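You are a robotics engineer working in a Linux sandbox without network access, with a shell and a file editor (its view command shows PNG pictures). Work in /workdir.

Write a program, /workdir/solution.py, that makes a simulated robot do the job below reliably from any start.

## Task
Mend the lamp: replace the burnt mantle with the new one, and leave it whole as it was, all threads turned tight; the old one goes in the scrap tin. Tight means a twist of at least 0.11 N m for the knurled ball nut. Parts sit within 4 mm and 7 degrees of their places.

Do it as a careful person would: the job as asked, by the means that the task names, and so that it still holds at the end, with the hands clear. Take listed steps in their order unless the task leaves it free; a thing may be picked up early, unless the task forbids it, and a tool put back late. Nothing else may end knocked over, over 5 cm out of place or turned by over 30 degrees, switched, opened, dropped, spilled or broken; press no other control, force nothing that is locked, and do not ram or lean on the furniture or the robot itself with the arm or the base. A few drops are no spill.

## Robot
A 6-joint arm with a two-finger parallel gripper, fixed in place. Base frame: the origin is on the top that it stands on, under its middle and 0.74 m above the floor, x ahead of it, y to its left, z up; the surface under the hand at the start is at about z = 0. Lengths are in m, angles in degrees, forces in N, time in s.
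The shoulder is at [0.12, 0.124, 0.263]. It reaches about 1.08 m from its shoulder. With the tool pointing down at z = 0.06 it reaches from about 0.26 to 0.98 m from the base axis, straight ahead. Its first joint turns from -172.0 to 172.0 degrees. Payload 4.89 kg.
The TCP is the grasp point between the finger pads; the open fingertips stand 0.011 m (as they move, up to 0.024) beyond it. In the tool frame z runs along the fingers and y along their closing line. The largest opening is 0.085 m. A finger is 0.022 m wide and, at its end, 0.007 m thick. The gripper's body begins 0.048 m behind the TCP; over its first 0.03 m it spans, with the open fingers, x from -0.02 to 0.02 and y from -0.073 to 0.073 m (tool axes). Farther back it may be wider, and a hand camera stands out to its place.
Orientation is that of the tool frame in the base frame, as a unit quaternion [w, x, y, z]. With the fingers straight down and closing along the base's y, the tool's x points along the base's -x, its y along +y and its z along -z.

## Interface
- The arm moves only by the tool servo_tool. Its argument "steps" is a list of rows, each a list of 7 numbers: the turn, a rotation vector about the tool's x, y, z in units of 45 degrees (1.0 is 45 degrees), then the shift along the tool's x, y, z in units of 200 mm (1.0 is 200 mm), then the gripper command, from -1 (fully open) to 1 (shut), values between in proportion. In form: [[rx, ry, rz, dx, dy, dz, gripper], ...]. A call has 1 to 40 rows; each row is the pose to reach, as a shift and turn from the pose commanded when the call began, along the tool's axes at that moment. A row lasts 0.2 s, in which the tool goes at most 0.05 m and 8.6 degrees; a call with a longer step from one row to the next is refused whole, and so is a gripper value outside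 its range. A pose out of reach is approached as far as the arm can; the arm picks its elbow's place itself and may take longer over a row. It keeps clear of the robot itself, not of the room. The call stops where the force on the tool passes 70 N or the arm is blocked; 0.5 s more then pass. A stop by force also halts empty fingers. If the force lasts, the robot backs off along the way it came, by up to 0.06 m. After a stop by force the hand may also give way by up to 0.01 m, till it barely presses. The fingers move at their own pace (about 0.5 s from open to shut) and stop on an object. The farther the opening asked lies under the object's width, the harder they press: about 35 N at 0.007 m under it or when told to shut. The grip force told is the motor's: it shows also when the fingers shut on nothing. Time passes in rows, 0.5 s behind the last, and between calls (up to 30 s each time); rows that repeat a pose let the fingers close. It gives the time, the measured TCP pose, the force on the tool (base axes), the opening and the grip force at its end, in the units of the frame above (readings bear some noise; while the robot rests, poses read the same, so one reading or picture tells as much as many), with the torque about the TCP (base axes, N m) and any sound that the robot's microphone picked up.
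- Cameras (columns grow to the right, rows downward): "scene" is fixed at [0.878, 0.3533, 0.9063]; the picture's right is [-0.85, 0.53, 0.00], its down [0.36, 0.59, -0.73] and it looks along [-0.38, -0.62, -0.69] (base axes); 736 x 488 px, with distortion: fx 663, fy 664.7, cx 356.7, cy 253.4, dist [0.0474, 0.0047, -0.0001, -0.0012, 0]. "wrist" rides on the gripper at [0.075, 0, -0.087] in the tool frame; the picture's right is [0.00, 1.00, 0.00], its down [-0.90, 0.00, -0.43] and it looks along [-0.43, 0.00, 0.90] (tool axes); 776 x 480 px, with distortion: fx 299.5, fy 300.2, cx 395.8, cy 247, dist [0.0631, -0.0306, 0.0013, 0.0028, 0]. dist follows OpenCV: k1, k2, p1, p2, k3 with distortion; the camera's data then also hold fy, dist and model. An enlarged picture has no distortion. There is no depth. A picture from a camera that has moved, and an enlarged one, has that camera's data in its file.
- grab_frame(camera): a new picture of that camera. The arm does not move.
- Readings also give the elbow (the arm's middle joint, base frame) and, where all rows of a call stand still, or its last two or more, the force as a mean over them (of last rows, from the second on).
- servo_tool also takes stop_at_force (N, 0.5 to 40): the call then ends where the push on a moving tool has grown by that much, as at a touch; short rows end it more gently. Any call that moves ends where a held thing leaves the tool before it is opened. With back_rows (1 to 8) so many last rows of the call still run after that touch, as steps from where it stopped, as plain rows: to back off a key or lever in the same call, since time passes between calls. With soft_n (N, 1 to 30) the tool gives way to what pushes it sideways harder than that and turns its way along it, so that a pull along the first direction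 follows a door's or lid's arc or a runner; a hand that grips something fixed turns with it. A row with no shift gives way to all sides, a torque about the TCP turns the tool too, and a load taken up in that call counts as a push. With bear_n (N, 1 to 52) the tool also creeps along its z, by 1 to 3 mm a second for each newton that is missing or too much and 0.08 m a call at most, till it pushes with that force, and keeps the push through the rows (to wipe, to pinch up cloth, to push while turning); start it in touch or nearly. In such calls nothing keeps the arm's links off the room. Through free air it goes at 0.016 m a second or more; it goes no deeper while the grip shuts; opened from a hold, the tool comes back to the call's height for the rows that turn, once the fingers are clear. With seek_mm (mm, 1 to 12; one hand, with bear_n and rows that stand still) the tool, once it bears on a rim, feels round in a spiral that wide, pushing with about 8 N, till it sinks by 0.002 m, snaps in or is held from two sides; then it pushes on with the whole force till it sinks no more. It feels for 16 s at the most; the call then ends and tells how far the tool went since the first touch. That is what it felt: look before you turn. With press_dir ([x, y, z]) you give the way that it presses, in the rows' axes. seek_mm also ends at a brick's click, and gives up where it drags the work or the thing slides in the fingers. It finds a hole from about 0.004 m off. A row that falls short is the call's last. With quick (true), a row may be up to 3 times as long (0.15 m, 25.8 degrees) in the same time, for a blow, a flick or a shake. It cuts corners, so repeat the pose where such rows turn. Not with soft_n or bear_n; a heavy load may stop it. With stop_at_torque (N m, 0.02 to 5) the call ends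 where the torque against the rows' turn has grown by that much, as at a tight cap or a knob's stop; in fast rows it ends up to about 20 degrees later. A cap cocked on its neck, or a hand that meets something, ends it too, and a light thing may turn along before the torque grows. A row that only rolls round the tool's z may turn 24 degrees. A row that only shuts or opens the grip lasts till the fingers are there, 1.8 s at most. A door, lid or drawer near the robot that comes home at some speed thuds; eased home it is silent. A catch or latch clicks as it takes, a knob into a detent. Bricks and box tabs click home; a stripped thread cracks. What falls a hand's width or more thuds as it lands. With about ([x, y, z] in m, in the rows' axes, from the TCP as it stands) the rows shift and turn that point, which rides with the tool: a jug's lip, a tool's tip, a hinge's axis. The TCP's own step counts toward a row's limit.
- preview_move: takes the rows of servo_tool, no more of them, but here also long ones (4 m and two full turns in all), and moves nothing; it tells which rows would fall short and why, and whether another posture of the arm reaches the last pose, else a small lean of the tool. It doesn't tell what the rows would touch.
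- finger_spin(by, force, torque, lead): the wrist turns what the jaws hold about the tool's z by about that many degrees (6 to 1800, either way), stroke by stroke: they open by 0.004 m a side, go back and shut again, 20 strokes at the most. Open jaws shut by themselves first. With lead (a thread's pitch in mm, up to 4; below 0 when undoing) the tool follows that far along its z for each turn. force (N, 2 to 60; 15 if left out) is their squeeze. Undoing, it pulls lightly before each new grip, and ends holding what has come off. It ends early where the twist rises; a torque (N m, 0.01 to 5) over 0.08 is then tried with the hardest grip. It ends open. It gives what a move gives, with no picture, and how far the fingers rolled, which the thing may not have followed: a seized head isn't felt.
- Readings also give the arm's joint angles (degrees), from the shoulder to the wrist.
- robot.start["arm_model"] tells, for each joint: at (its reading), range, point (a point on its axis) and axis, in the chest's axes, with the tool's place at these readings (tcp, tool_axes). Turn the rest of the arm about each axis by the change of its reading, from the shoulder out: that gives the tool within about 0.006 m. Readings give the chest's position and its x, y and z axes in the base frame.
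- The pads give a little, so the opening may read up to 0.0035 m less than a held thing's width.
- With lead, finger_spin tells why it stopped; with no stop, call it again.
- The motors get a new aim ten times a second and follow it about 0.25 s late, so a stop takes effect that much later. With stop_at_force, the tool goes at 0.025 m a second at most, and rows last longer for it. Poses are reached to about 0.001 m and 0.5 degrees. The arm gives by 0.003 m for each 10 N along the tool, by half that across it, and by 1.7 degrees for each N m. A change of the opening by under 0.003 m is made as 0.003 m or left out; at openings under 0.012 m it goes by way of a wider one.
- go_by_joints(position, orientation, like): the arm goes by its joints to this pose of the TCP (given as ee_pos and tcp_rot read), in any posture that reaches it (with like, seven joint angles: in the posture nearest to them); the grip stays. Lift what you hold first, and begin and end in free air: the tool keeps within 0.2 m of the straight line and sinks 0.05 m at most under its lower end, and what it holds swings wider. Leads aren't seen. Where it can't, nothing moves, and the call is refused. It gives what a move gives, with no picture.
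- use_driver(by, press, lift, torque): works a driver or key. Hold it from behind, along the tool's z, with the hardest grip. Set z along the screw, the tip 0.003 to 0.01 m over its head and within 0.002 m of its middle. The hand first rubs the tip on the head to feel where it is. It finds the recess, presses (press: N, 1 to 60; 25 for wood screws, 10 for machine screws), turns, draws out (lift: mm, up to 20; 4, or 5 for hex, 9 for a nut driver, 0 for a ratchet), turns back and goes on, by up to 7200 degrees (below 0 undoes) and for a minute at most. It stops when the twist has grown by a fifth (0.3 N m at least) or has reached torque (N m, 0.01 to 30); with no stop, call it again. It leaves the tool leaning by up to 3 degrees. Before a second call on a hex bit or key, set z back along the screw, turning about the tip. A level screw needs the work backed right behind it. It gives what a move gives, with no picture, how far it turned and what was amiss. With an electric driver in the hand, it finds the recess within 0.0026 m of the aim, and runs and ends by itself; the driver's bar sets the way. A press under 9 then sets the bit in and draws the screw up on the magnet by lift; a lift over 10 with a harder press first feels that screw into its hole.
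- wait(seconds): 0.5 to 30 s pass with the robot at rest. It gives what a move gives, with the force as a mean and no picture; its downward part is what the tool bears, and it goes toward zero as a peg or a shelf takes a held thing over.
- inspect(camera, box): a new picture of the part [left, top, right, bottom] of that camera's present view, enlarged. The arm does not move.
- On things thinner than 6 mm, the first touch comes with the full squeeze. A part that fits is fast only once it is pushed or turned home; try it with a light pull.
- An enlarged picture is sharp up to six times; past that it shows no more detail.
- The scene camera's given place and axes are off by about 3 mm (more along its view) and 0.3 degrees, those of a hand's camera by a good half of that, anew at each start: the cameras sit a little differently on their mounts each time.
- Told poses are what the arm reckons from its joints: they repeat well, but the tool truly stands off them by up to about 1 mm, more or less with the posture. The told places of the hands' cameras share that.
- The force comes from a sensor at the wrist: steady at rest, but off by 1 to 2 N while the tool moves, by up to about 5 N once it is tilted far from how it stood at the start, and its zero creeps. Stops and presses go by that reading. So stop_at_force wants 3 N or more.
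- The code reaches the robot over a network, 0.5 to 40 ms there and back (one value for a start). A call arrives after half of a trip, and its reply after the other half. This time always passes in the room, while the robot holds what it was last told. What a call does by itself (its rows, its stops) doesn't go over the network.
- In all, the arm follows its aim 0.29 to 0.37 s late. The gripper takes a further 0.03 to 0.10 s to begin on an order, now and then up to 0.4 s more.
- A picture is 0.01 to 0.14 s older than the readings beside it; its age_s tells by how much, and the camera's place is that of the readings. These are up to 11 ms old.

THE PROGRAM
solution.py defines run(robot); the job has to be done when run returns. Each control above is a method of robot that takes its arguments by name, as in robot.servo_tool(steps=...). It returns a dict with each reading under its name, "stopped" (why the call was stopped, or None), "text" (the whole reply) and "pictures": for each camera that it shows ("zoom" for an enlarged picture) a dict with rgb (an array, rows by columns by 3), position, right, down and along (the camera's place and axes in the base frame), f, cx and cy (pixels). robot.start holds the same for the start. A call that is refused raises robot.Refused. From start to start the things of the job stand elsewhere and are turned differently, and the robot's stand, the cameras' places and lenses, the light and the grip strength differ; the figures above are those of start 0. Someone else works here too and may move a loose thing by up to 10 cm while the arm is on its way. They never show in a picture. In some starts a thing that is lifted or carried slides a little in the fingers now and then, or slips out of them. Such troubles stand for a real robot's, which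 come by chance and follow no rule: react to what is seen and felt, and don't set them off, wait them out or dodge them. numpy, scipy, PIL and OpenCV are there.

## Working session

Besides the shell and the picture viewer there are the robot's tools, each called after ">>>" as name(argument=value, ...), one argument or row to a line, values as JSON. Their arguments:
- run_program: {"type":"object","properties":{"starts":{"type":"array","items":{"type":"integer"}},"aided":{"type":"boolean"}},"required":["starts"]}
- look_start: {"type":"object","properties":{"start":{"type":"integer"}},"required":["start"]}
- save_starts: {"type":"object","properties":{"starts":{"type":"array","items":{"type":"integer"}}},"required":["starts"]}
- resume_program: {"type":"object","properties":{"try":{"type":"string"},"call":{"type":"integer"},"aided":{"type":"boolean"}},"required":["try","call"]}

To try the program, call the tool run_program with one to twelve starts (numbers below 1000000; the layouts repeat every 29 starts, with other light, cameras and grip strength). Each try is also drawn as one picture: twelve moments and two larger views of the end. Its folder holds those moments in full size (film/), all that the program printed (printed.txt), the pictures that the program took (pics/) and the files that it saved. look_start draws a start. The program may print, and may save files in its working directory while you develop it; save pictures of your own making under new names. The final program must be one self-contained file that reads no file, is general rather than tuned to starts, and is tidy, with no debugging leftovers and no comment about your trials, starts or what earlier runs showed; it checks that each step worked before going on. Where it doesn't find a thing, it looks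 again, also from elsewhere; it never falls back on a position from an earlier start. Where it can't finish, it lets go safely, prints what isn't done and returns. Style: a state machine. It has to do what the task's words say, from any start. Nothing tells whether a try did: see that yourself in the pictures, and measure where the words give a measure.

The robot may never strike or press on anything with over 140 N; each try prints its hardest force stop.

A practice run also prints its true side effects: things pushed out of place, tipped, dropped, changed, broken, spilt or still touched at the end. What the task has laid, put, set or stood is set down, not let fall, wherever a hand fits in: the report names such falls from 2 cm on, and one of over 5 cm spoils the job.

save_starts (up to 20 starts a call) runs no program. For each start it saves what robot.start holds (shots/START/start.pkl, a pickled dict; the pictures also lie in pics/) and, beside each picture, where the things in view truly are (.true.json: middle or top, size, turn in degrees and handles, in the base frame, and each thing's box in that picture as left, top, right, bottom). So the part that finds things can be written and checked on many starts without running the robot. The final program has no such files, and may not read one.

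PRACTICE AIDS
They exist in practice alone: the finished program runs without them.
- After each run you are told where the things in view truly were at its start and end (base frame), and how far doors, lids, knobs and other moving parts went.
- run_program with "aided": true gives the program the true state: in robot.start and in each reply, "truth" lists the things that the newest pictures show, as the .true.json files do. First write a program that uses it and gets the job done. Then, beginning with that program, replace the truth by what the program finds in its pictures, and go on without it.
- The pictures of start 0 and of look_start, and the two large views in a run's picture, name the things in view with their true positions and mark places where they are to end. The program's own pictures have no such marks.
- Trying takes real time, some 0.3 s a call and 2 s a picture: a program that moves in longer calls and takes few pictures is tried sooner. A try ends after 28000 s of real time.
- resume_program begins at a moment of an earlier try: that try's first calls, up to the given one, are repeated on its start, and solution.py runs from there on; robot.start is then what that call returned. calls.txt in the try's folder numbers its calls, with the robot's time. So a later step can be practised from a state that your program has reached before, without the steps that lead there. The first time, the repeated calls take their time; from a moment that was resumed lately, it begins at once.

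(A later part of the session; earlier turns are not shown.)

```bash
cd /workdir; cat src/3_vision.py src/4_table.py
```

```text
# ---------------------------------------------------------------- seeing

CAMERA_PLACE = np.array([0.0752, 0.0, -0.0877])
CAMERA_AXES = turn([0.0, np.radians(-25.5), 0.0]) @ np.array([[0, -1, 0], [1, 0, 0], [0, 0, 1]])
WOOD = np.array([165.0, 135.0, 100.0])


class View:
    """A picture with its camera; for the hand camera also with the tool's pose and opening."""

    def __init__(self, picture, tcp=None, opening=None, mount=np.zeros(6)):
        self.rgb = cv2.GaussianBlur(picture["rgb"].astype(np.float32), (0, 0), 0.8)
        self.focal = np.array([picture["f"], picture.get("fy", picture["f"])])
        self.middle = np.array([picture["cx"], picture["cy"]])
        self.dist = np.array(picture.get("dist", np.zeros(5)), float)
        self.place = np.array(picture["position"], float)
        self.axes = np.stack([picture["right"], picture["down"], picture["along"]], axis=1)
        self.hidden = np.zeros(self.rgb.shape[:2], np.uint8)
        if tcp is not None:
            self.tcp, self.tool = np.array(tcp, float), self.axes @ CAMERA_AXES.T
            self.remount(mount)
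            self.hide_fingers(opening)

    def remount(self, mount):
        """Apply the camera's shift and turn on its mount, given in the tool's axes."""
        self.place = self.tcp + self.tool @ (CAMERA_PLACE + mount[:3])
        self.axes = self.tool @ turn(mount[3:]) @ CAMERA_AXES

    def hide_fingers(self, opening):
        inner, tip = opening / 2 - 0.0005, tip_reach(opening)
        slices = [(0.012, inner, inner + 0.010, tip),
                  (0.013, inner, inner + 0.019, tip - 0.030),
                  (0.017, inner, inner + 0.040, tip - 0.047),
                  (0.022, 0.0, 0.076, -0.070)]
        for side in (-1, 1):
            for pair in zip(slices, slices[1:]):
                corners = [(x, side * y, z) for half, near, far, z in pair
                           for x in (-half, half) for y in (near, far)]
                self.hide(self.tcp + np.array(corners) @ self.tool.T)

    def hide(self, points, margin=1):
        hull = cv2.convexHull(self.project(points).astype(np.int32))
        cv2.fillConvexPoly(self.hidden, hull, 1)
        cv2.polylines(self.hidden, [hull], True, 1, 2 * margin)

    @cached_property
    def colours(self):
        return Colours(self.rgb)

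    def project(self, points):
        local = (np.asarray(points) - self.place) @ self.axes
        depth = np.maximum(local[..., 2], 1e-6)
        x, y = local[..., 0] / depth, local[..., 1] / depth
        k1, k2, p1, p2, _ = self.dist
        r2 = np.minimum(x * x + y * y, 2.8)
        scale = 1 + k1 * r2 + k2 * r2 * r2
        bent = [x * scale + 2 * p1 * x * y + p2 * (r2 + 2 * x * x),
                y * scale + 2 * p2 * x * y + p1 * (r2 + 2 * y * y)]
        return np.clip(np.stack(bent, axis=-1) * self.focal + self.middle, -5000, 5000)

    def sees(self, pixels):
        rows, columns = self.hidden.shape
        inside = ((pixels >= 2) & (pixels <= [columns - 3, rows - 3])).all(axis=-1)
        return inside & (self.pick(self.hidden, pixels) == 0)

    @staticmethod
    def pick(image, pixels):
        column = np.clip(np.rint(pixels[..., 0]).astype(int), 0, image.shape[1] - 1)
        row = np.clip(np.rint(pixels[..., 1]).astype(int), 0, image.shape[0] - 1)
        return image[row, column]

    def share(self, colour, points):
        """The share of the visible ones of these points (last axis but one) that have this colour."""
        pixels = self.project(points)
        seen = self.sees(pixels)
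        hits = (self.pick(getattr(self.colours, colour), pixels) & seen).sum(axis=-1)
        return hits / np.maximum(seen.sum(axis=-1), 0.3 * seen.shape[-1])

    def pixels_per_m(self, point):
        return self.focal[0] / max((point - self.place) @ self.axes[:, 2], 0.02)


class Colours:
    """Masks of a view's pixels by colour, judged against the wood that shows in it."""

    def __init__(self, rgb):
        rgb = cv2.GaussianBlur(rgb, (0, 0), 0.8) + 4.0
        red, green, blue = np.moveaxis(rgb, -1, 0)
        woody = (red > 1.25 * blue) & (red < 2.3 * blue) & (red > 1.06 * green) & (green > 60)
        wood = np.median(rgb[woody], axis=0) if woody.mean() > 0.03 else WOOD
        warmth = np.log(red / blue) / np.log(wood[0] / wood[2])
        greenness = np.log(green / red * wood[0] / wood[1])
        self.light = green / wood[1]
        self.teal = (green > 1.25 * red) & (blue > 1.25 * red)
        self.gold = (warmth > 1.9) & (greenness < 0.08)
        self.wood = (warmth > 0.55) & (greenness < 0.12) & (self.light > 0.4) & ~self.gold
        self.grey = ~(self.teal | self.gold | self.wood)
        self.black = self.grey & (self.light < 0.48)
        self.pale = self.grey & (self.light > 0.6)
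        self.clear = ~self.teal
        self.glassy = (greenness > 0.05) & (greenness < 0.16) & (self.light > 0.5)


@dataclass
class Match:
    place: np.ndarray       # of the thing's foot
    axes: np.ndarray
    support: float          # share of its visible outline that lies on edges
    points: np.ndarray      # those outline points, in its own frame
    normals: np.ndarray
    edges: np.ndarray       # the pixels of their edges

    @property
    def lean(self):
        return float(np.degrees(np.arccos(np.clip(self.axes[2, 2], -1, 1))))


def trace(view, rings, place, axes, count):
    """Points round the outline of a turned body, in its own frame, and the normals in the view."""
    points = np.concatenate([RING * radius + UP * z for radius, z in rings])
    pixels = view.project(place + points @ axes.T)
    loop = cv2.convexHull(pixels.astype(np.float32), returnPoints=False)[:, 0]
    loop = np.append(loop, loop[0])
    sides = np.diff(pixels[loop], axis=0)
    lengths = np.linalg.norm(sides, axis=1) + 1e-9
    ends = np.cumsum(lengths)
    along = (np.arange(count) + 0.5) / count * ends[-1]
    k = np.searchsorted(ends, along)
    back = ((ends[k] - along) / lengths[k])[:, None]
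    normals = sides[k][:, ::-1] * [1, -1] / lengths[k, None]
    return points[loop[k]] * back + points[loop[k + 1]] * (1 - back), normals


def trace_all(view, outlines, place, axes, count):
    traces = [trace(view, rings, place, axes, count) for rings in outlines]
    return np.concatenate([t[0] for t in traces]), np.concatenate([t[1] for t in traces])


def find_edges(view, pixels, normals, reach):
    """The offset along each normal of the best edge within reach pixels, and its strength."""
    offsets = np.arange(-reach - 1.5, reach + 1.6, 0.5)
    line = (pixels[:, None] + offsets[None, :, None] * normals[:, None]).astype(np.float32)
    along = normals[:, None, ::-1].astype(np.float32) * np.float32([1.5, -1.5])
    colour = sum(cv2.remap(view.rgb, line + k * along, None, cv2.INTER_LINEAR) for k in (-1, 0, 1))
    slope = np.linalg.norm(colour[:, 4:] - colour[:, :-4], axis=-1) / 6
    offsets = offsets[2:-2]
    peak = np.zeros_like(slope)
    inner = slope[:, 1:-1]
    peak[:, 1:-1] = inner * ((inner >= slope[:, :-2]) & (inner >= slope[:, 2:]))
    best = np.argmax(np.sqrt(peak) * np.exp(-0.5 * (offsets / reach) ** 2), axis=1)
    best, rows = np.clip(best, 1, len(offsets) - 2), np.arange(len(best))
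    before, here, after = (slope[rows, best + k] for k in (-1, 0, 1))
    fine = 0.25 * (after - before) / np.maximum(2 * here - before - after, 1e-3)
    return offsets[best] + np.clip(fine, -0.5, 0.5), peak[rows, best]


def fit(view, outlines, place, axes=np.eye(3), reach=0.003, shift=(0.01, 0.01, 0.0003), lean=(0, 0)):
    """Lay a turned body's outlines on the view's edges, starting within reach of its place.

    shift (along its axes) and lean (about its x and y) tell how far it may be from that pose.
    """
    spread = np.array([*shift, *np.radians(lean)])
    pose = np.zeros(5)
    scale = view.pixels_per_m(place + axes[:, 2] * outlines[0][-1][1])
    tight = max(1.5, 0.0005 * scale)

    def posed(pose):
        values = pose * spread
        return place + axes @ values[:3], axes @ turn([values[3], values[4], 0.0])

    def pixels_of(points, pose):
        foot, frame = posed(pose)
        return view.project(foot + points @ frame.T)

    for span in np.geomspace(max(reach * scale, 2 * tight), 1.5 * tight, 6):
        points, normals = trace_all(view, outlines, *posed(pose), 120)
        pixels = pixels_of(points, pose)
        offsets, strength = find_edges(view, pixels, normals, span)
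        visible = view.sees(pixels)
        found = visible & (strength > 1.5)
        edges = pixels + normals * offsets[:, None]
        slopes = np.stack([((pixels_of(points, pose + 1e-3 * step) - pixels) * normals).sum(1) / 1e-3
                           for step in np.eye(5)], axis=1)
        change = np.zeros(5)
        for _ in range(8):
            miss = offsets - slopes @ change
            weight = found / (1 + (miss / (0.25 * span)) ** 2) ** 2 / tight ** 2
            change = np.linalg.solve(slopes.T @ (slopes * weight[:, None]) + np.eye(5),
                                     slopes.T @ (weight * offsets) - pose)
        pose = pose + change
    good = found & (np.abs(offsets - slopes @ change) < 0.8 * tight)
    support = good.sum() / max(visible.sum(), 0.3 * len(visible))
    return Match(*posed(pose), support, points[good], normals[good], edges[good])


def grid_round(centre, span, step):
    ticks = np.arange(-span, span + step / 2, step)
    x, y = np.meshgrid(ticks, ticks, indexing="ij")
    return np.asarray(centre) + np.stack([x, y, np.zeros_like(x)], axis=-1)


def peaks(places, scores, count, gap):
    """The places of the highest scores, at least gap apart."""
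    places, scores, best = places.reshape(-1, 3), scores.ravel().copy(), []
    while len(best) < count and scores.max() > 0:
        best.append(places[np.argmax(scores)])
        scores[apart(places, best[-1]) < gap] = 0
    return best


def ring_guesses(view, thing, centre, span, count=4):
    """Places within span of centre at which the rings of a wide thing lie on edges."""
    step, votes = 0.001, 0.0
    for radius, z in (rings[-1] for rings in thing.outlines):
        size = int(round(radius / step)) + 3
        pixels = view.project(grid_round(centre + UP * z, span + size * step, step))
        level = cv2.remap(view.rgb, pixels.astype(np.float32), None, cv2.INTER_LINEAR)
        level = cv2.GaussianBlur(level, (0, 0), 0.8)
        dx, dy = np.gradient(level, axis=(0, 1))
        swirl = ((dx + 1j * dy) ** 2).sum(axis=-1)
        swirl = swirl / (np.abs(swirl) + 6.0) * view.sees(pixels)
        x, y = np.mgrid[-size:size + 1, -size:size + 1]
        band = np.exp(-0.5 * ((np.hypot(x, y) - radius / step) / 0.8) ** 2)
        kernel = band / band.sum() * np.exp(2j * np.arctan2(y, x))
        vote = sum(cv2.filter2D(side(swirl).astype(np.float32), -1, side(kernel))
                   for side in (np.real, np.imag))
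        votes = votes + vote[size:-size, size:-size]
    return peaks(grid_round(centre, span, step), votes, count, 0.004)


def colour_guesses(views, thing, centre, span):
    """Places within span of centre at which a patch of the thing's colour shows amid the table."""
    places = grid_round(centre, span, max(span / 120, 0.0015))
    feet, scores = places[..., None, :], 0.0
    surround = RING[::6] * (thing.radius + 0.022) + UP * thing.height / 2
    for view in views:
        patch = view.share(thing.colour, feet + thing.core)
        amid = 1 - view.share(thing.colour, feet + surround)
        scores = scores + patch * amid * (0.5 + 0.5 * view.share("wood", feet + surround))
        scores = scores - 0.5 * view.share("wood", feet + thing.core)
    scores = ndimage.gaussian_filter(scores, thing.radius / 6 / apart(places[0, 0], places[0, 1]))
    return peaks(places, scores - 0.3, 3, 2 * thing.radius)


def best_match(view, thing, matches, least=0.6):
    """The best of those matches that have both the thing's outline and its colour, or None."""
    sound = [match for match in matches if match.support > least
             and view.share(thing.colour, match.place + thing.core @ match.axes.T) > 0.5]
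    return max(sound, key=lambda match: len(match.points) * (2 - 1 / match.support), default=None)


def guesses_for(view, thing, centre, span):
    if thing.radius > 0.03 and thing is not TIN:
        return ring_guesses(view, thing, centre, span)
    return colour_guesses([view], thing, centre, span)


def standing(view, thing, centre, span, rough=False):
    """Matches of a thing that stands within span of centre; rough allows for a poor view."""
    reaches = (0.003,) if thing.radius < 0.03 else (0.0012, 0.0035) if rough else (0.0012,)
    return [fit(view, thing.outlines, guess, reach=reach, shift=(0.01, 0.01, 0.004 if rough else 0.0003))
            for guess, reach in product(guesses_for(view, thing, centre, span), reaches)]


def lying(view, part, centre, span):
    """Matches of a part that has fallen over within span of centre."""
    form, matches = FALLEN[part], []
    for guess, lean, azimuth in product(colour_guesses([view], form.patch, centre, span)[:1],
                                        form.leans, range(0, 360, 20)):
        axes = facing(azimuth) @ turn([0.0, np.radians(lean), 0.0])
        foot = at_height(guess - axes[:, 2] * part.height / 2, form.foot_height(lean))
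        for outlines, reach in ((form.outlines[:1], part.height / 6),
                                (form.outlines + form.underside * (lean > 100), part.height / 20)):
            match = fit(view, outlines, foot, axes, reach, (0.0005, 0.01, 0.01), (8, 1))
            foot, axes = match.place, match.axes
        matches.append(match)
    return matches


def spot(view, thing, centre, span, rough=False):
    """The place of an upright thing within span of centre, or None."""
    if thing is TIN:
        return next(iter(guesses_for(view, thing, centre, span)), None)
    match = best_match(view, thing, standing(view, thing, centre, span, rough), 0.5 if rough else 0.6)
    return match and at_height(match.place, centre[2])


def lamp_likeness(view, places):
    """How well the colours of a whole lamp show at these places, from 0 to 1."""
    places, ring = places[..., None, :], RING[::6]
    hood = view.share("teal", places + ring * 0.062 + UP * 0.190)
    cover = view.share("grey", places + ring * 0.028 + UP * 0.219)
    nut = view.share("gold", places + ring[::2] * 0.006 + UP * 0.243)
    tank = view.share("teal", places + ring * 0.050 + UP * 0.030)
    beside = view.share("teal", places + ring * 0.100 + UP * 0.215)
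    return (2 * hood + cover + nut + tank - beside) / 5


def calibrate(groups):
    """The camera's shift and turn on its mount, from groups of (view, match) of one standing thing."""
    spread = np.array([0.002] * 3 + [np.radians(0.25)] * 3)

    def misses(values):
        mount, parts = values[:6] * spread, [values[:6]]
        for group, offset in zip(groups, values[6:].reshape(-1, 3)):
            foot = at_height(group[0][1].place, 0.0) + offset * [0.003, 0.003, 0.0004]
            parts.append(offset)
            for view, match in group:
                view.remount(mount)
                pixels = view.project(foot + match.points)
                parts.append(((pixels - match.edges) * match.normals).sum(axis=1))
        return np.concatenate(parts)

    solution = least_squares(misses, np.zeros(6 + 3 * len(groups)), loss="soft_l1", f_scale=2.0)
    misses(solution.x)
    return solution.x[:6] * spread


@dataclass(frozen=True)
class Wall:
    azimuth: float = 0.0
    distance: float = 9.0

    def gap(self, points):
        return self.distance - points @ bearing(self.azimuth)


class Table:
    """What the views show of the table round the lamp: its bare top and what stands on it."""

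    CELL = 0.01
    LEVELS = UP * np.arange(0.02, 0.29, 0.03)[:, None]

    def __init__(self, lamp):
        self.lamp = lamp
        self.cells = grid_round(lamp, 0.7, self.CELL)
        self.seen, self.wood, self.top, self.taken = np.zeros((4, *self.cells.shape[:2]), bool)
        self.air = np.zeros((*self.seen.shape, len(self.LEVELS)), bool)

    def add(self, view):
        wood = ndimage.binary_opening(view.colours.wood, np.ones((5, 5)))
        pixels = view.project(self.cells)
        seen = view.sees(pixels)
        self.seen |= seen
        self.wood |= seen & view.pick(wood, pixels)
        self.top |= seen & view.pick(self.top_in(view, wood), pixels)
        self.taken[seen] = ~view.pick(wood, pixels)[seen]
        pixels = view.project(self.cells[..., None, :] + self.LEVELS)
        self.air |= view.sees(pixels) & view.pick(wood, pixels)

    def top_in(self, view, wood):
        """The wood that joins the lamp's surroundings with no edge between, unlike the floor."""
        shade = cv2.GaussianBlur(np.log(view.colours.light), (0, 0), 1.0)
        plain = wood & (np.hypot(*np.gradient(shade)) < 0.02)
        regions, _ = ndimage.label(ndimage.binary_opening(plain, np.ones((9, 9))))
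        pixels = view.project(self.lamp + RING * 0.15)
        votes = np.bincount(view.pick(regions, pixels)[view.sees(pixels)], minlength=1)
        votes[0] = 0
        return np.isin(regions, np.flatnonzero(votes >= 6))

    def wall(self):
        """The wall behind the table: a long and near edge of the wood past which no more wood shows."""
        wood, other = self.cells[self.wood], self.cells[self.seen & ~self.wood]
        best, wall = 0, Wall()
        for azimuth in np.arange(-180, 180, 2.5):
            edge = Wall(azimuth, np.percentile(wood @ bearing(azimuth), 99.7))
            length = min((edge.gap(wood) < 0.03).sum(), (np.abs(edge.gap(other) + 0.025) < 0.025).sum())
            score = (length - 60) / max(edge.gap(self.lamp), 0.1) ** 2
            if score > best and edge.distance > 0.3:
                best, wall = score, edge
        return wall

    def forbid(self, place):
        self.top &= apart(self.cells, place) > 0.03

    def is_amid(self, place, radius):
        """Whether the table's top shows round this place."""
        ring = np.abs(apart(self.cells, place) - radius) < self.CELL
        return ring.any() and self.top[ring].mean() > 0.4

    def room(self):
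        """For each cell, the distance to the table's edge or the nearest thing, of old or of late."""
        top = ndimage.binary_closing(self.top, np.ones((2, 2)))
        return tuple(ndimage.distance_transform_edt(free) * self.CELL for free in (top, top & ~self.taken))

    def clutter(self, known, wall):
        """Points that may lie in tall things other than the known ones (pairs of foot and radius)."""
        covered = self.seen & ~self.wood & (wall.gap(self.cells) > 0)
        for foot, radius in known:
            covered &= apart(self.cells, foot) > radius + 0.04
        covered = ndimage.binary_opening(covered, np.ones((4, 4)))
        near = ndimage.binary_dilation(covered, iterations=2)
        return (self.cells[..., None, :] + self.LEVELS)[near[..., None] & ~self.air]
```

```bash
cd /workdir; cat src/5_arm.py
```

```text
# ---------------------------------------------------------------- moving

SHOULDER = np.array([0.06, 0.0, 0.263])
UPPER_ARM, FOREARM = 0.425, 0.392
HAND_BALLS = np.array([(0, 0.015, -0.005, 0.018), (0, -0.015, -0.005, 0.018), (0, 0.04, -0.055, 0.03),
                       (0, -0.04, -0.055, 0.03), (0.08, 0, -0.102, 0.032), (0, 0, -0.11, 0.055),
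                       (0, 0, -0.17, 0.045), (0, 0, -0.242, 0.06)])
OVER_ALL = 0.295    # nothing on the table stands higher
LOOK_HEIGHT = 0.31
SURVEY_HEIGHT = 0.46
OWN_STAND = (np.zeros(3), 0.23)     # the robot keeps clear of this by itself


def between(start, end, share):
    """A place on the way from start to end that leads round the shoulder."""
    first, last = angle_of(start - SHOULDER), angle_of(end - SHOULDER)
    span = apart(start, SHOULDER) * (1 - share) + apart(end, SHOULDER) * share
    place = SHOULDER + bearing(first + share * wrap(last - first)) * span
    return at_height(place, start[2] * (1 - share) + end[2] * share)


class Posture:
    """The arm for tool poses at some places: balls round its links, its roll joint, its reach."""

    def __init__(self, places, heading, tilt, wall=Wall()):
        axes, places = tool_axes(heading, tilt), np.atleast_2d(places)
        hand = places[:, None] + HAND_BALLS[:, :3] @ axes.T
        wrist = hand[:, -1]
        out, span = wrist - SHOULDER, apart(wrist, SHOULDER)
        swing = np.arctan2(out[:, 1], out[:, 0]) - np.arcsin(np.minimum(0.134 / span, 1))
        left = np.column_stack([-np.sin(swing), np.cos(swing), np.zeros_like(swing)])
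        back = np.cross(left, axes[:, 2])
        back /= np.linalg.norm(back, axis=1, keepdims=True)
        knuckle = wrist + 0.1 * back
        end = knuckle - 0.127 * left
        stretch = np.linalg.norm(end - SHOULDER, axis=1, keepdims=True)
        along = (end - SHOULDER) / stretch
        run = (UPPER_ARM ** 2 - FOREARM ** 2 + stretch ** 2) / (2 * stretch)
        rise = np.sqrt(np.maximum(UPPER_ARM ** 2 - run ** 2, 0))
        elbow = SHOULDER + run * along + rise * np.cross(along, left)
        links = [knuckle, (knuckle + end) / 2] + [end + (elbow - end) * k / 6 for k in range(6)]
        self.centres = np.concatenate([hand, np.stack(links, axis=1)], axis=1)
        self.radii = np.append(HAND_BALLS[:, 3], [0.06] * 3 + [0.05] * 5)
        self.roll = np.degrees(np.arctan2(np.cross(back, axes[:, 0]) @ axes[:, 2], back @ axes[:, 0]))
        self.wall_gap = (wall.gap(self.centres) - self.radii).min(axis=1)
        self.sound = ((span > 0.2) & (stretch[:, 0] < 0.805) & (np.abs(self.roll) < 168)
                      & (self.wall_gap > 0.02) & (self.centres[:, 2:, 2] > self.radii[2:]).all(axis=1))
        self.cramp = np.maximum(0.29 - span, 0)
        outward = self.cramp - np.maximum(stretch[:, 0] - 0.795, 0) * 1.2
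        self.relief = (np.cross(left, UP) * outward[:, None]
                       + bearing(wall.azimuth) * np.minimum(self.wall_gap - 0.03, 0)[:, None])


class Righting:
    """A grip on a fallen part from which a swing of the hand, forth or back, turns it up by an angle."""

    def __init__(self, part, foot, axis, angle, forth):
        form, lean, swing = FALLEN[part], np.degrees(np.arccos(axis[2])), angle if forth else -angle
        self.angle, self.heading, self.tilt = angle, angle_of(axis if forth else -axis), -swing / 2 - 7
        self.axes = facing(self.heading) @ turn([0.0, np.radians(swing), 0.0])
        leans, tilts = np.array([lean, lean - angle]), np.radians([self.tilt, self.tilt + swing])
        heights = [form.foot_height(a) + form.waist * np.cos(np.radians(a)) for a in leans]
        bite = min(0.012, *((heights - 0.011 * np.abs(np.sin(tilts)) - 0.0015) / np.cos(tilts)))
        waist = foot + axis * form.waist
        self.foot = waist - self.axes[:, 2] * heights[1]
        self.place = waist + tool_axes(self.heading, self.tilt) @ [0, part.grip[1], bite - tip_reach(part.width)]
        self.approach = self.place + (axis if part is GLOBE else UP) * 0.03

    @classmethod
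    def ways(cls, part, lie):
        """The grips that suit this match; by an angle of 0 the part is only fetched to a better place."""
        foot, axis = lie.place, lie.axes[:, 2]
        if part is GLOBE:
            return [cls(part, foot, axis, 90, True), cls(part, foot + axis * part.height, -axis, 90, True)]
        angles = (lie.lean if lie.lean < 100 else lie.lean - 90, 0)
        return [cls(part, foot, axis, angle, forth) for angle, forth in product(angles, (True, False))]


class Hold:
    """Where a part sits in the fingers: its foot and upright axes, in the tool's axes."""

    def __init__(self, part, arm, foot, axes=None):
        self.part, self.seen = part, False
        self.offset = arm.axes.T @ (foot - arm.place)
        self.offset[1] = -part.grip[1]
        self.axes = arm.axes.T @ (facing(arm.heading) if axes is None else axes)

    def outline(self, tcp, tool):
        rings = np.concatenate(self.part.outlines)
        points = np.concatenate([RING[::3] * radius + UP * z for radius, z in rings])
        return tcp + (self.offset + points @ self.axes.T) @ tool.T

    def watch(self, view):
        """Measure the hold in a view, first as it was, then as if the part had slid or swung."""
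        outlines = self.part.outlines + ((GLOBE_FOOT,) if self.part is GLOBE else ())
        foot, axes = view.tcp + view.tool @ self.offset, view.tool @ self.axes
        match = fit(view, outlines, foot, axes, 0.0015, (0.001, 0.0003, 0.0003), (0.3, 0.3))
        if match.support < 0.75 or apart(match.place, foot) > 0.0012:
            pads, matches = view.tcp + view.tool[:, 2] * 0.015, []
            for slide, swing in product((0.0, 0.004, 0.008), (0, -6, 6)):
                swung = turn(view.tool[:, 1] * np.radians(swing))
                matches.append(fit(view, outlines, pads + swung @ (foot - pads) + view.tool[:, 2] * slide,
                                   swung @ axes, 0.003, (0.003, 0.0005, 0.003), (0.5, 3)))
            for match in matches:
                match.support -= 0.8 * np.linalg.norm(match.axes[:, 2] - axes[:, 2])
            match = best_match(view, self.part, matches)
        self.seen = match is not None
        if self.seen:
            self.offset = view.tool.T @ (match.place - view.tcp)
            self.axes = view.tool.T @ match.axes
        if self.part is not GLOBE:
            view.hide(self.outline(view.tcp, view.tool), margin=6)

    @property
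    def upright_tilt(self):
        """The hand's tilt at which the part stands upright."""
        return float(np.degrees(np.arctan2(-self.axes[0, 2], -self.axes[2, 2])))

    def pose_for(self, foot, heading):
        """The hand's place, heading and tilt at which the part stands on this foot."""
        return foot - tool_axes(heading, self.upright_tilt) @ self.offset, heading, self.upright_tilt


class Arm:
    """The robot's controls in the base frame; the tool's turn is given as heading and tilt."""

    def __init__(self, robot):
        self.robot, self.reading = robot, robot.start
        self.opening = robot.start["width"]
        self.mount = np.zeros(6)
        self.wall = Wall()
        self.hold = None
        self.bumps = []     # places and headings at which something was in the hand's way

    @property
    def place(self):
        return np.array(self.reading["ee_pos"], float)

    @property
    def axes(self):
        return Rotation.from_quat(np.roll(self.reading["tcp_rot"], -1)).as_matrix()

    @property
    def heading(self):
        return wrap(angle_of(self.axes[:, 1]) - 90.0)

    @property
    def tilt(self):
        return float(np.degrees(np.arcsin(self.axes[:, 2] @ bearing(self.heading))))

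    @property
    def roll_joint(self):
        return self.reading["joint angles"][-1]

    @property
    def travel_height(self):
        hang = np.hypot(*self.hold.offset[::2]) if self.hold else 0.0
        return max(OVER_ALL + hang, LOOK_HEIGHT)

    def steps(self, rows):
        jaws = float(np.clip(1 - 2 * self.opening / 0.085, -1, 1))
        return [[*(np.array(row) / [45, 45, 45, 0.2, 0.2, 0.2]).tolist(), jaws] for row in rows]

    def row_to(self, place, heading, tilt):
        spin = Rotation.from_matrix(self.axes.T @ tool_axes(heading, tilt)).as_rotvec(degrees=True)
        return np.concatenate([spin, self.axes.T @ (place - self.place)])

    def swing_to(self, place, heading, tilt):
        """The change of heading, the short way or the long, that keeps the roll joint in its range."""
        swing = wrap(heading - self.heading)
        return swing + 360 * round((self.roll_joint - swing - Posture(place, heading, tilt).roll[0]) / 360)

    def meets_itself(self, place, heading, tilt):
        """Whether the arm would meet the robot's body in coming down on this pose."""
        rows = np.array([self.row_to(at_height(place, z), heading, tilt) for z in (LOOK_HEIGHT, place[2])])
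        swing = self.swing_to(place, heading, tilt)
        if abs(swing) > 90 and swing * rows[0, 2] > 0:
            rows[:, :3] *= 1 - 360 / np.linalg.norm(rows[0, :3])
        return "body" in self.robot.preview_move(steps=self.steps(rows))["text"]

    def eased(self, place, heading, tilt):
        """A near place at the same height that is within reach and keeps the arm off the wall."""
        for _ in range(4):
            place = place + Posture(place, heading, tilt, self.wall).relief[0]
        return place

    def route(self, place, heading, tilt, step, ease):
        """Poses (x, y, z, heading, tilt) on the way to this one, a row apart."""
        first = np.array([self.heading, self.tilt])
        change = np.array([self.swing_to(place, heading, tilt), tilt - self.tilt])
        poses = np.array([[*between(self.place, place, share), *(first + share * change)]
                          for share in np.linspace(0, 1, 21)])
        for pose in poses[1:-1] if ease else ():
            pose[:3] = self.eased(pose[:3], *pose[3:])
        legs = np.diff(poses, axis=0)
        rows = np.maximum(np.linalg.norm(legs[:, :3], axis=1) / step, np.linalg.norm(legs[:, 3:], axis=1) / 8)
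        rows = np.append(0, np.cumsum(rows + 1e-9))
        marks = np.linspace(0, rows[-1], int(np.ceil(rows[-1])) + 1)[1:]
        return np.column_stack([np.interp(marks, rows, values) for values in poses.T])

    def servo(self, rows, **guard):
        """Run rows of a turn and a shift in the tool's axes; tells whether the guard stopped them."""
        self.reading = self.robot.servo_tool(steps=self.steps(rows), **guard)
        stop = self.reading["stopped"]
        if self.hold and not self.grips(self.hold.part):
            raise Setback("it left the fingers")
        if stop and (not guard or "blocked" in stop):
            raise Setback(f"the arm was stopped: {stop}")
        return bool(stop)

    def rest(self, rows=2):
        self.servo([np.zeros(6)] * rows)

    def move(self, place, heading=None, tilt=None, step=0.04, force=None, ease=False):
        """Go to a pose; with force, stop at a touch and tell whether there was one."""
        poses = self.route(place, self.heading if heading is None else heading,
                           self.tilt if tilt is None else tilt, step, ease)
        most = 20 if np.ptp(poses[:, 3]) > 150 else 39
        for leg in np.array_split(poses, int(np.ceil(len(poses) / most))):
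            rows = [self.row_to(pose[:3], *pose[3:]) for pose in leg]
            if self.servo(rows + rows[-1:], **({"stop_at_force": force} if force else {})):
                return True
        if np.linalg.norm(self.place - place) > 0.006:
            raise Setback("the arm fell short of its aim")
        return False

    def rise(self, height=None):
        height = self.travel_height if height is None else height
        if self.place[2] < height - 0.003:
            self.move(at_height(self.place, height), step=0.03)

    def go(self, place, heading, tilt=0.0):
        """Cross to a place over all that stands about, and come down on it feeling the way."""
        turning = np.hypot(wrap(heading - self.heading), tilt - self.tilt)
        if turning > 10 or apart(place, self.place) > 0.09:
            self.rise()
        level = max(place[2], min(self.place[2], self.travel_height))
        self.move(at_height(place, level), heading, tilt, ease=level > self.travel_height - 0.005)
        if level > place[2] + 0.002 and self.move(place, heading, tilt, step=0.015, force=6):
            self.bumps += [] if self.hold else [(place, heading)]
            raise Setback("something is in the hand's way")
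        self.move(place, heading, tilt)

    def roll(self, degrees, sink=0.0, pace=23.0, **guard):
        """Turn about the tool's axis, clockwise from above; tells whether the guard stopped it."""
        count = max(int(np.ceil(abs(degrees) / pace)), 1)
        return self.servo([np.array([0, 0, degrees, 0, 0, sink]) * k / count
                           for k in range(1, count + 1)], **guard)

    def set_jaws(self, opening):
        if opening != self.opening:
            self.opening = opening
            self.rest()

    def grips(self, part):
        return abs(self.reading["width"] - part.width) < 0.0038 and self.reading["grip_force"] > 2

    def grasp(self, part):
        self.set_jaws(part.squeeze)
        if part.squeeze and self.reading["grip_force"] < 12:
            self.set_jaws(part.squeeze - 0.003)
        if not self.grips(part):
            self.set_jaws(part.opening)
            raise Setback(f"the jaws did not close on the {part.name}")

    def release(self, part):
        self.hold = None
        self.set_jaws(part.opening)

    def feel(self, name, count):
        """The mean of several readings of the force or the torque, at rest."""
        values = []
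        for _ in range(count):
            self.rest(1)
            values.append(self.reading[name])
        return np.mean(values, axis=0)

    def viewpoint(self, point, height, heading, tilt=0.0):
        """The pose at this height from which the camera sees point past the load, as far as in reach."""
        roll = Posture(point, heading, tilt).roll[0]
        heading += roll - np.clip(roll, -160, 160)
        above = np.radians(15 + 230 * (self.hold.part.radius if self.hold else 0.0))
        axes = tool_axes(heading, tilt)
        ray, camera = axes @ CAMERA_AXES @ [0, -np.sin(above), np.cos(above)], axes @ CAMERA_PLACE
        place = point - camera - ray * (point[2] - height - camera[2]) / ray[2]
        high = self.eased(at_height(place, max(height, self.travel_height)), heading, tilt)
        return self.eased(at_height(high, height), heading, tilt), heading, tilt

    def look(self, points=None):
        """A view from the hand camera: the whole of it, or enlarged on these points and the load."""
        if points is None:
            picture = self.robot.grab_frame(camera="wrist")["pictures"]["wrist"]
        else:
            if self.hold:
                points = np.concatenate([points, self.hold.outline(self.place, self.axes)])
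            picture = self.robot.inspect(camera="wrist", box=self.box_round(points))["pictures"]["zoom"]
        view = View(picture, self.place, self.reading["width"], self.mount)
        if self.hold:
            self.hold.watch(view)
        return view

    def box_round(self, points):
        lens = self.robot.start["pictures"]["wrist"]
        whole = np.array(lens["rgb"].shape[1::-1])
        local = ((points - self.place) @ self.axes - CAMERA_PLACE) @ CAMERA_AXES
        pixels = local[:, :2] / local[:, 2:] * lens["f"] + [lens["cx"], lens["cy"]]
        low, high = pixels.min(axis=0) - 12, pixels.max(axis=0) + 12
        size = whole * np.clip(((high - low) / whole).max(), 0.2, 0.9)
        corner = np.clip((low + high - size) / 2, 0, whole - size)
        return [int(value) for value in (*corner, *(corner + size))]
```

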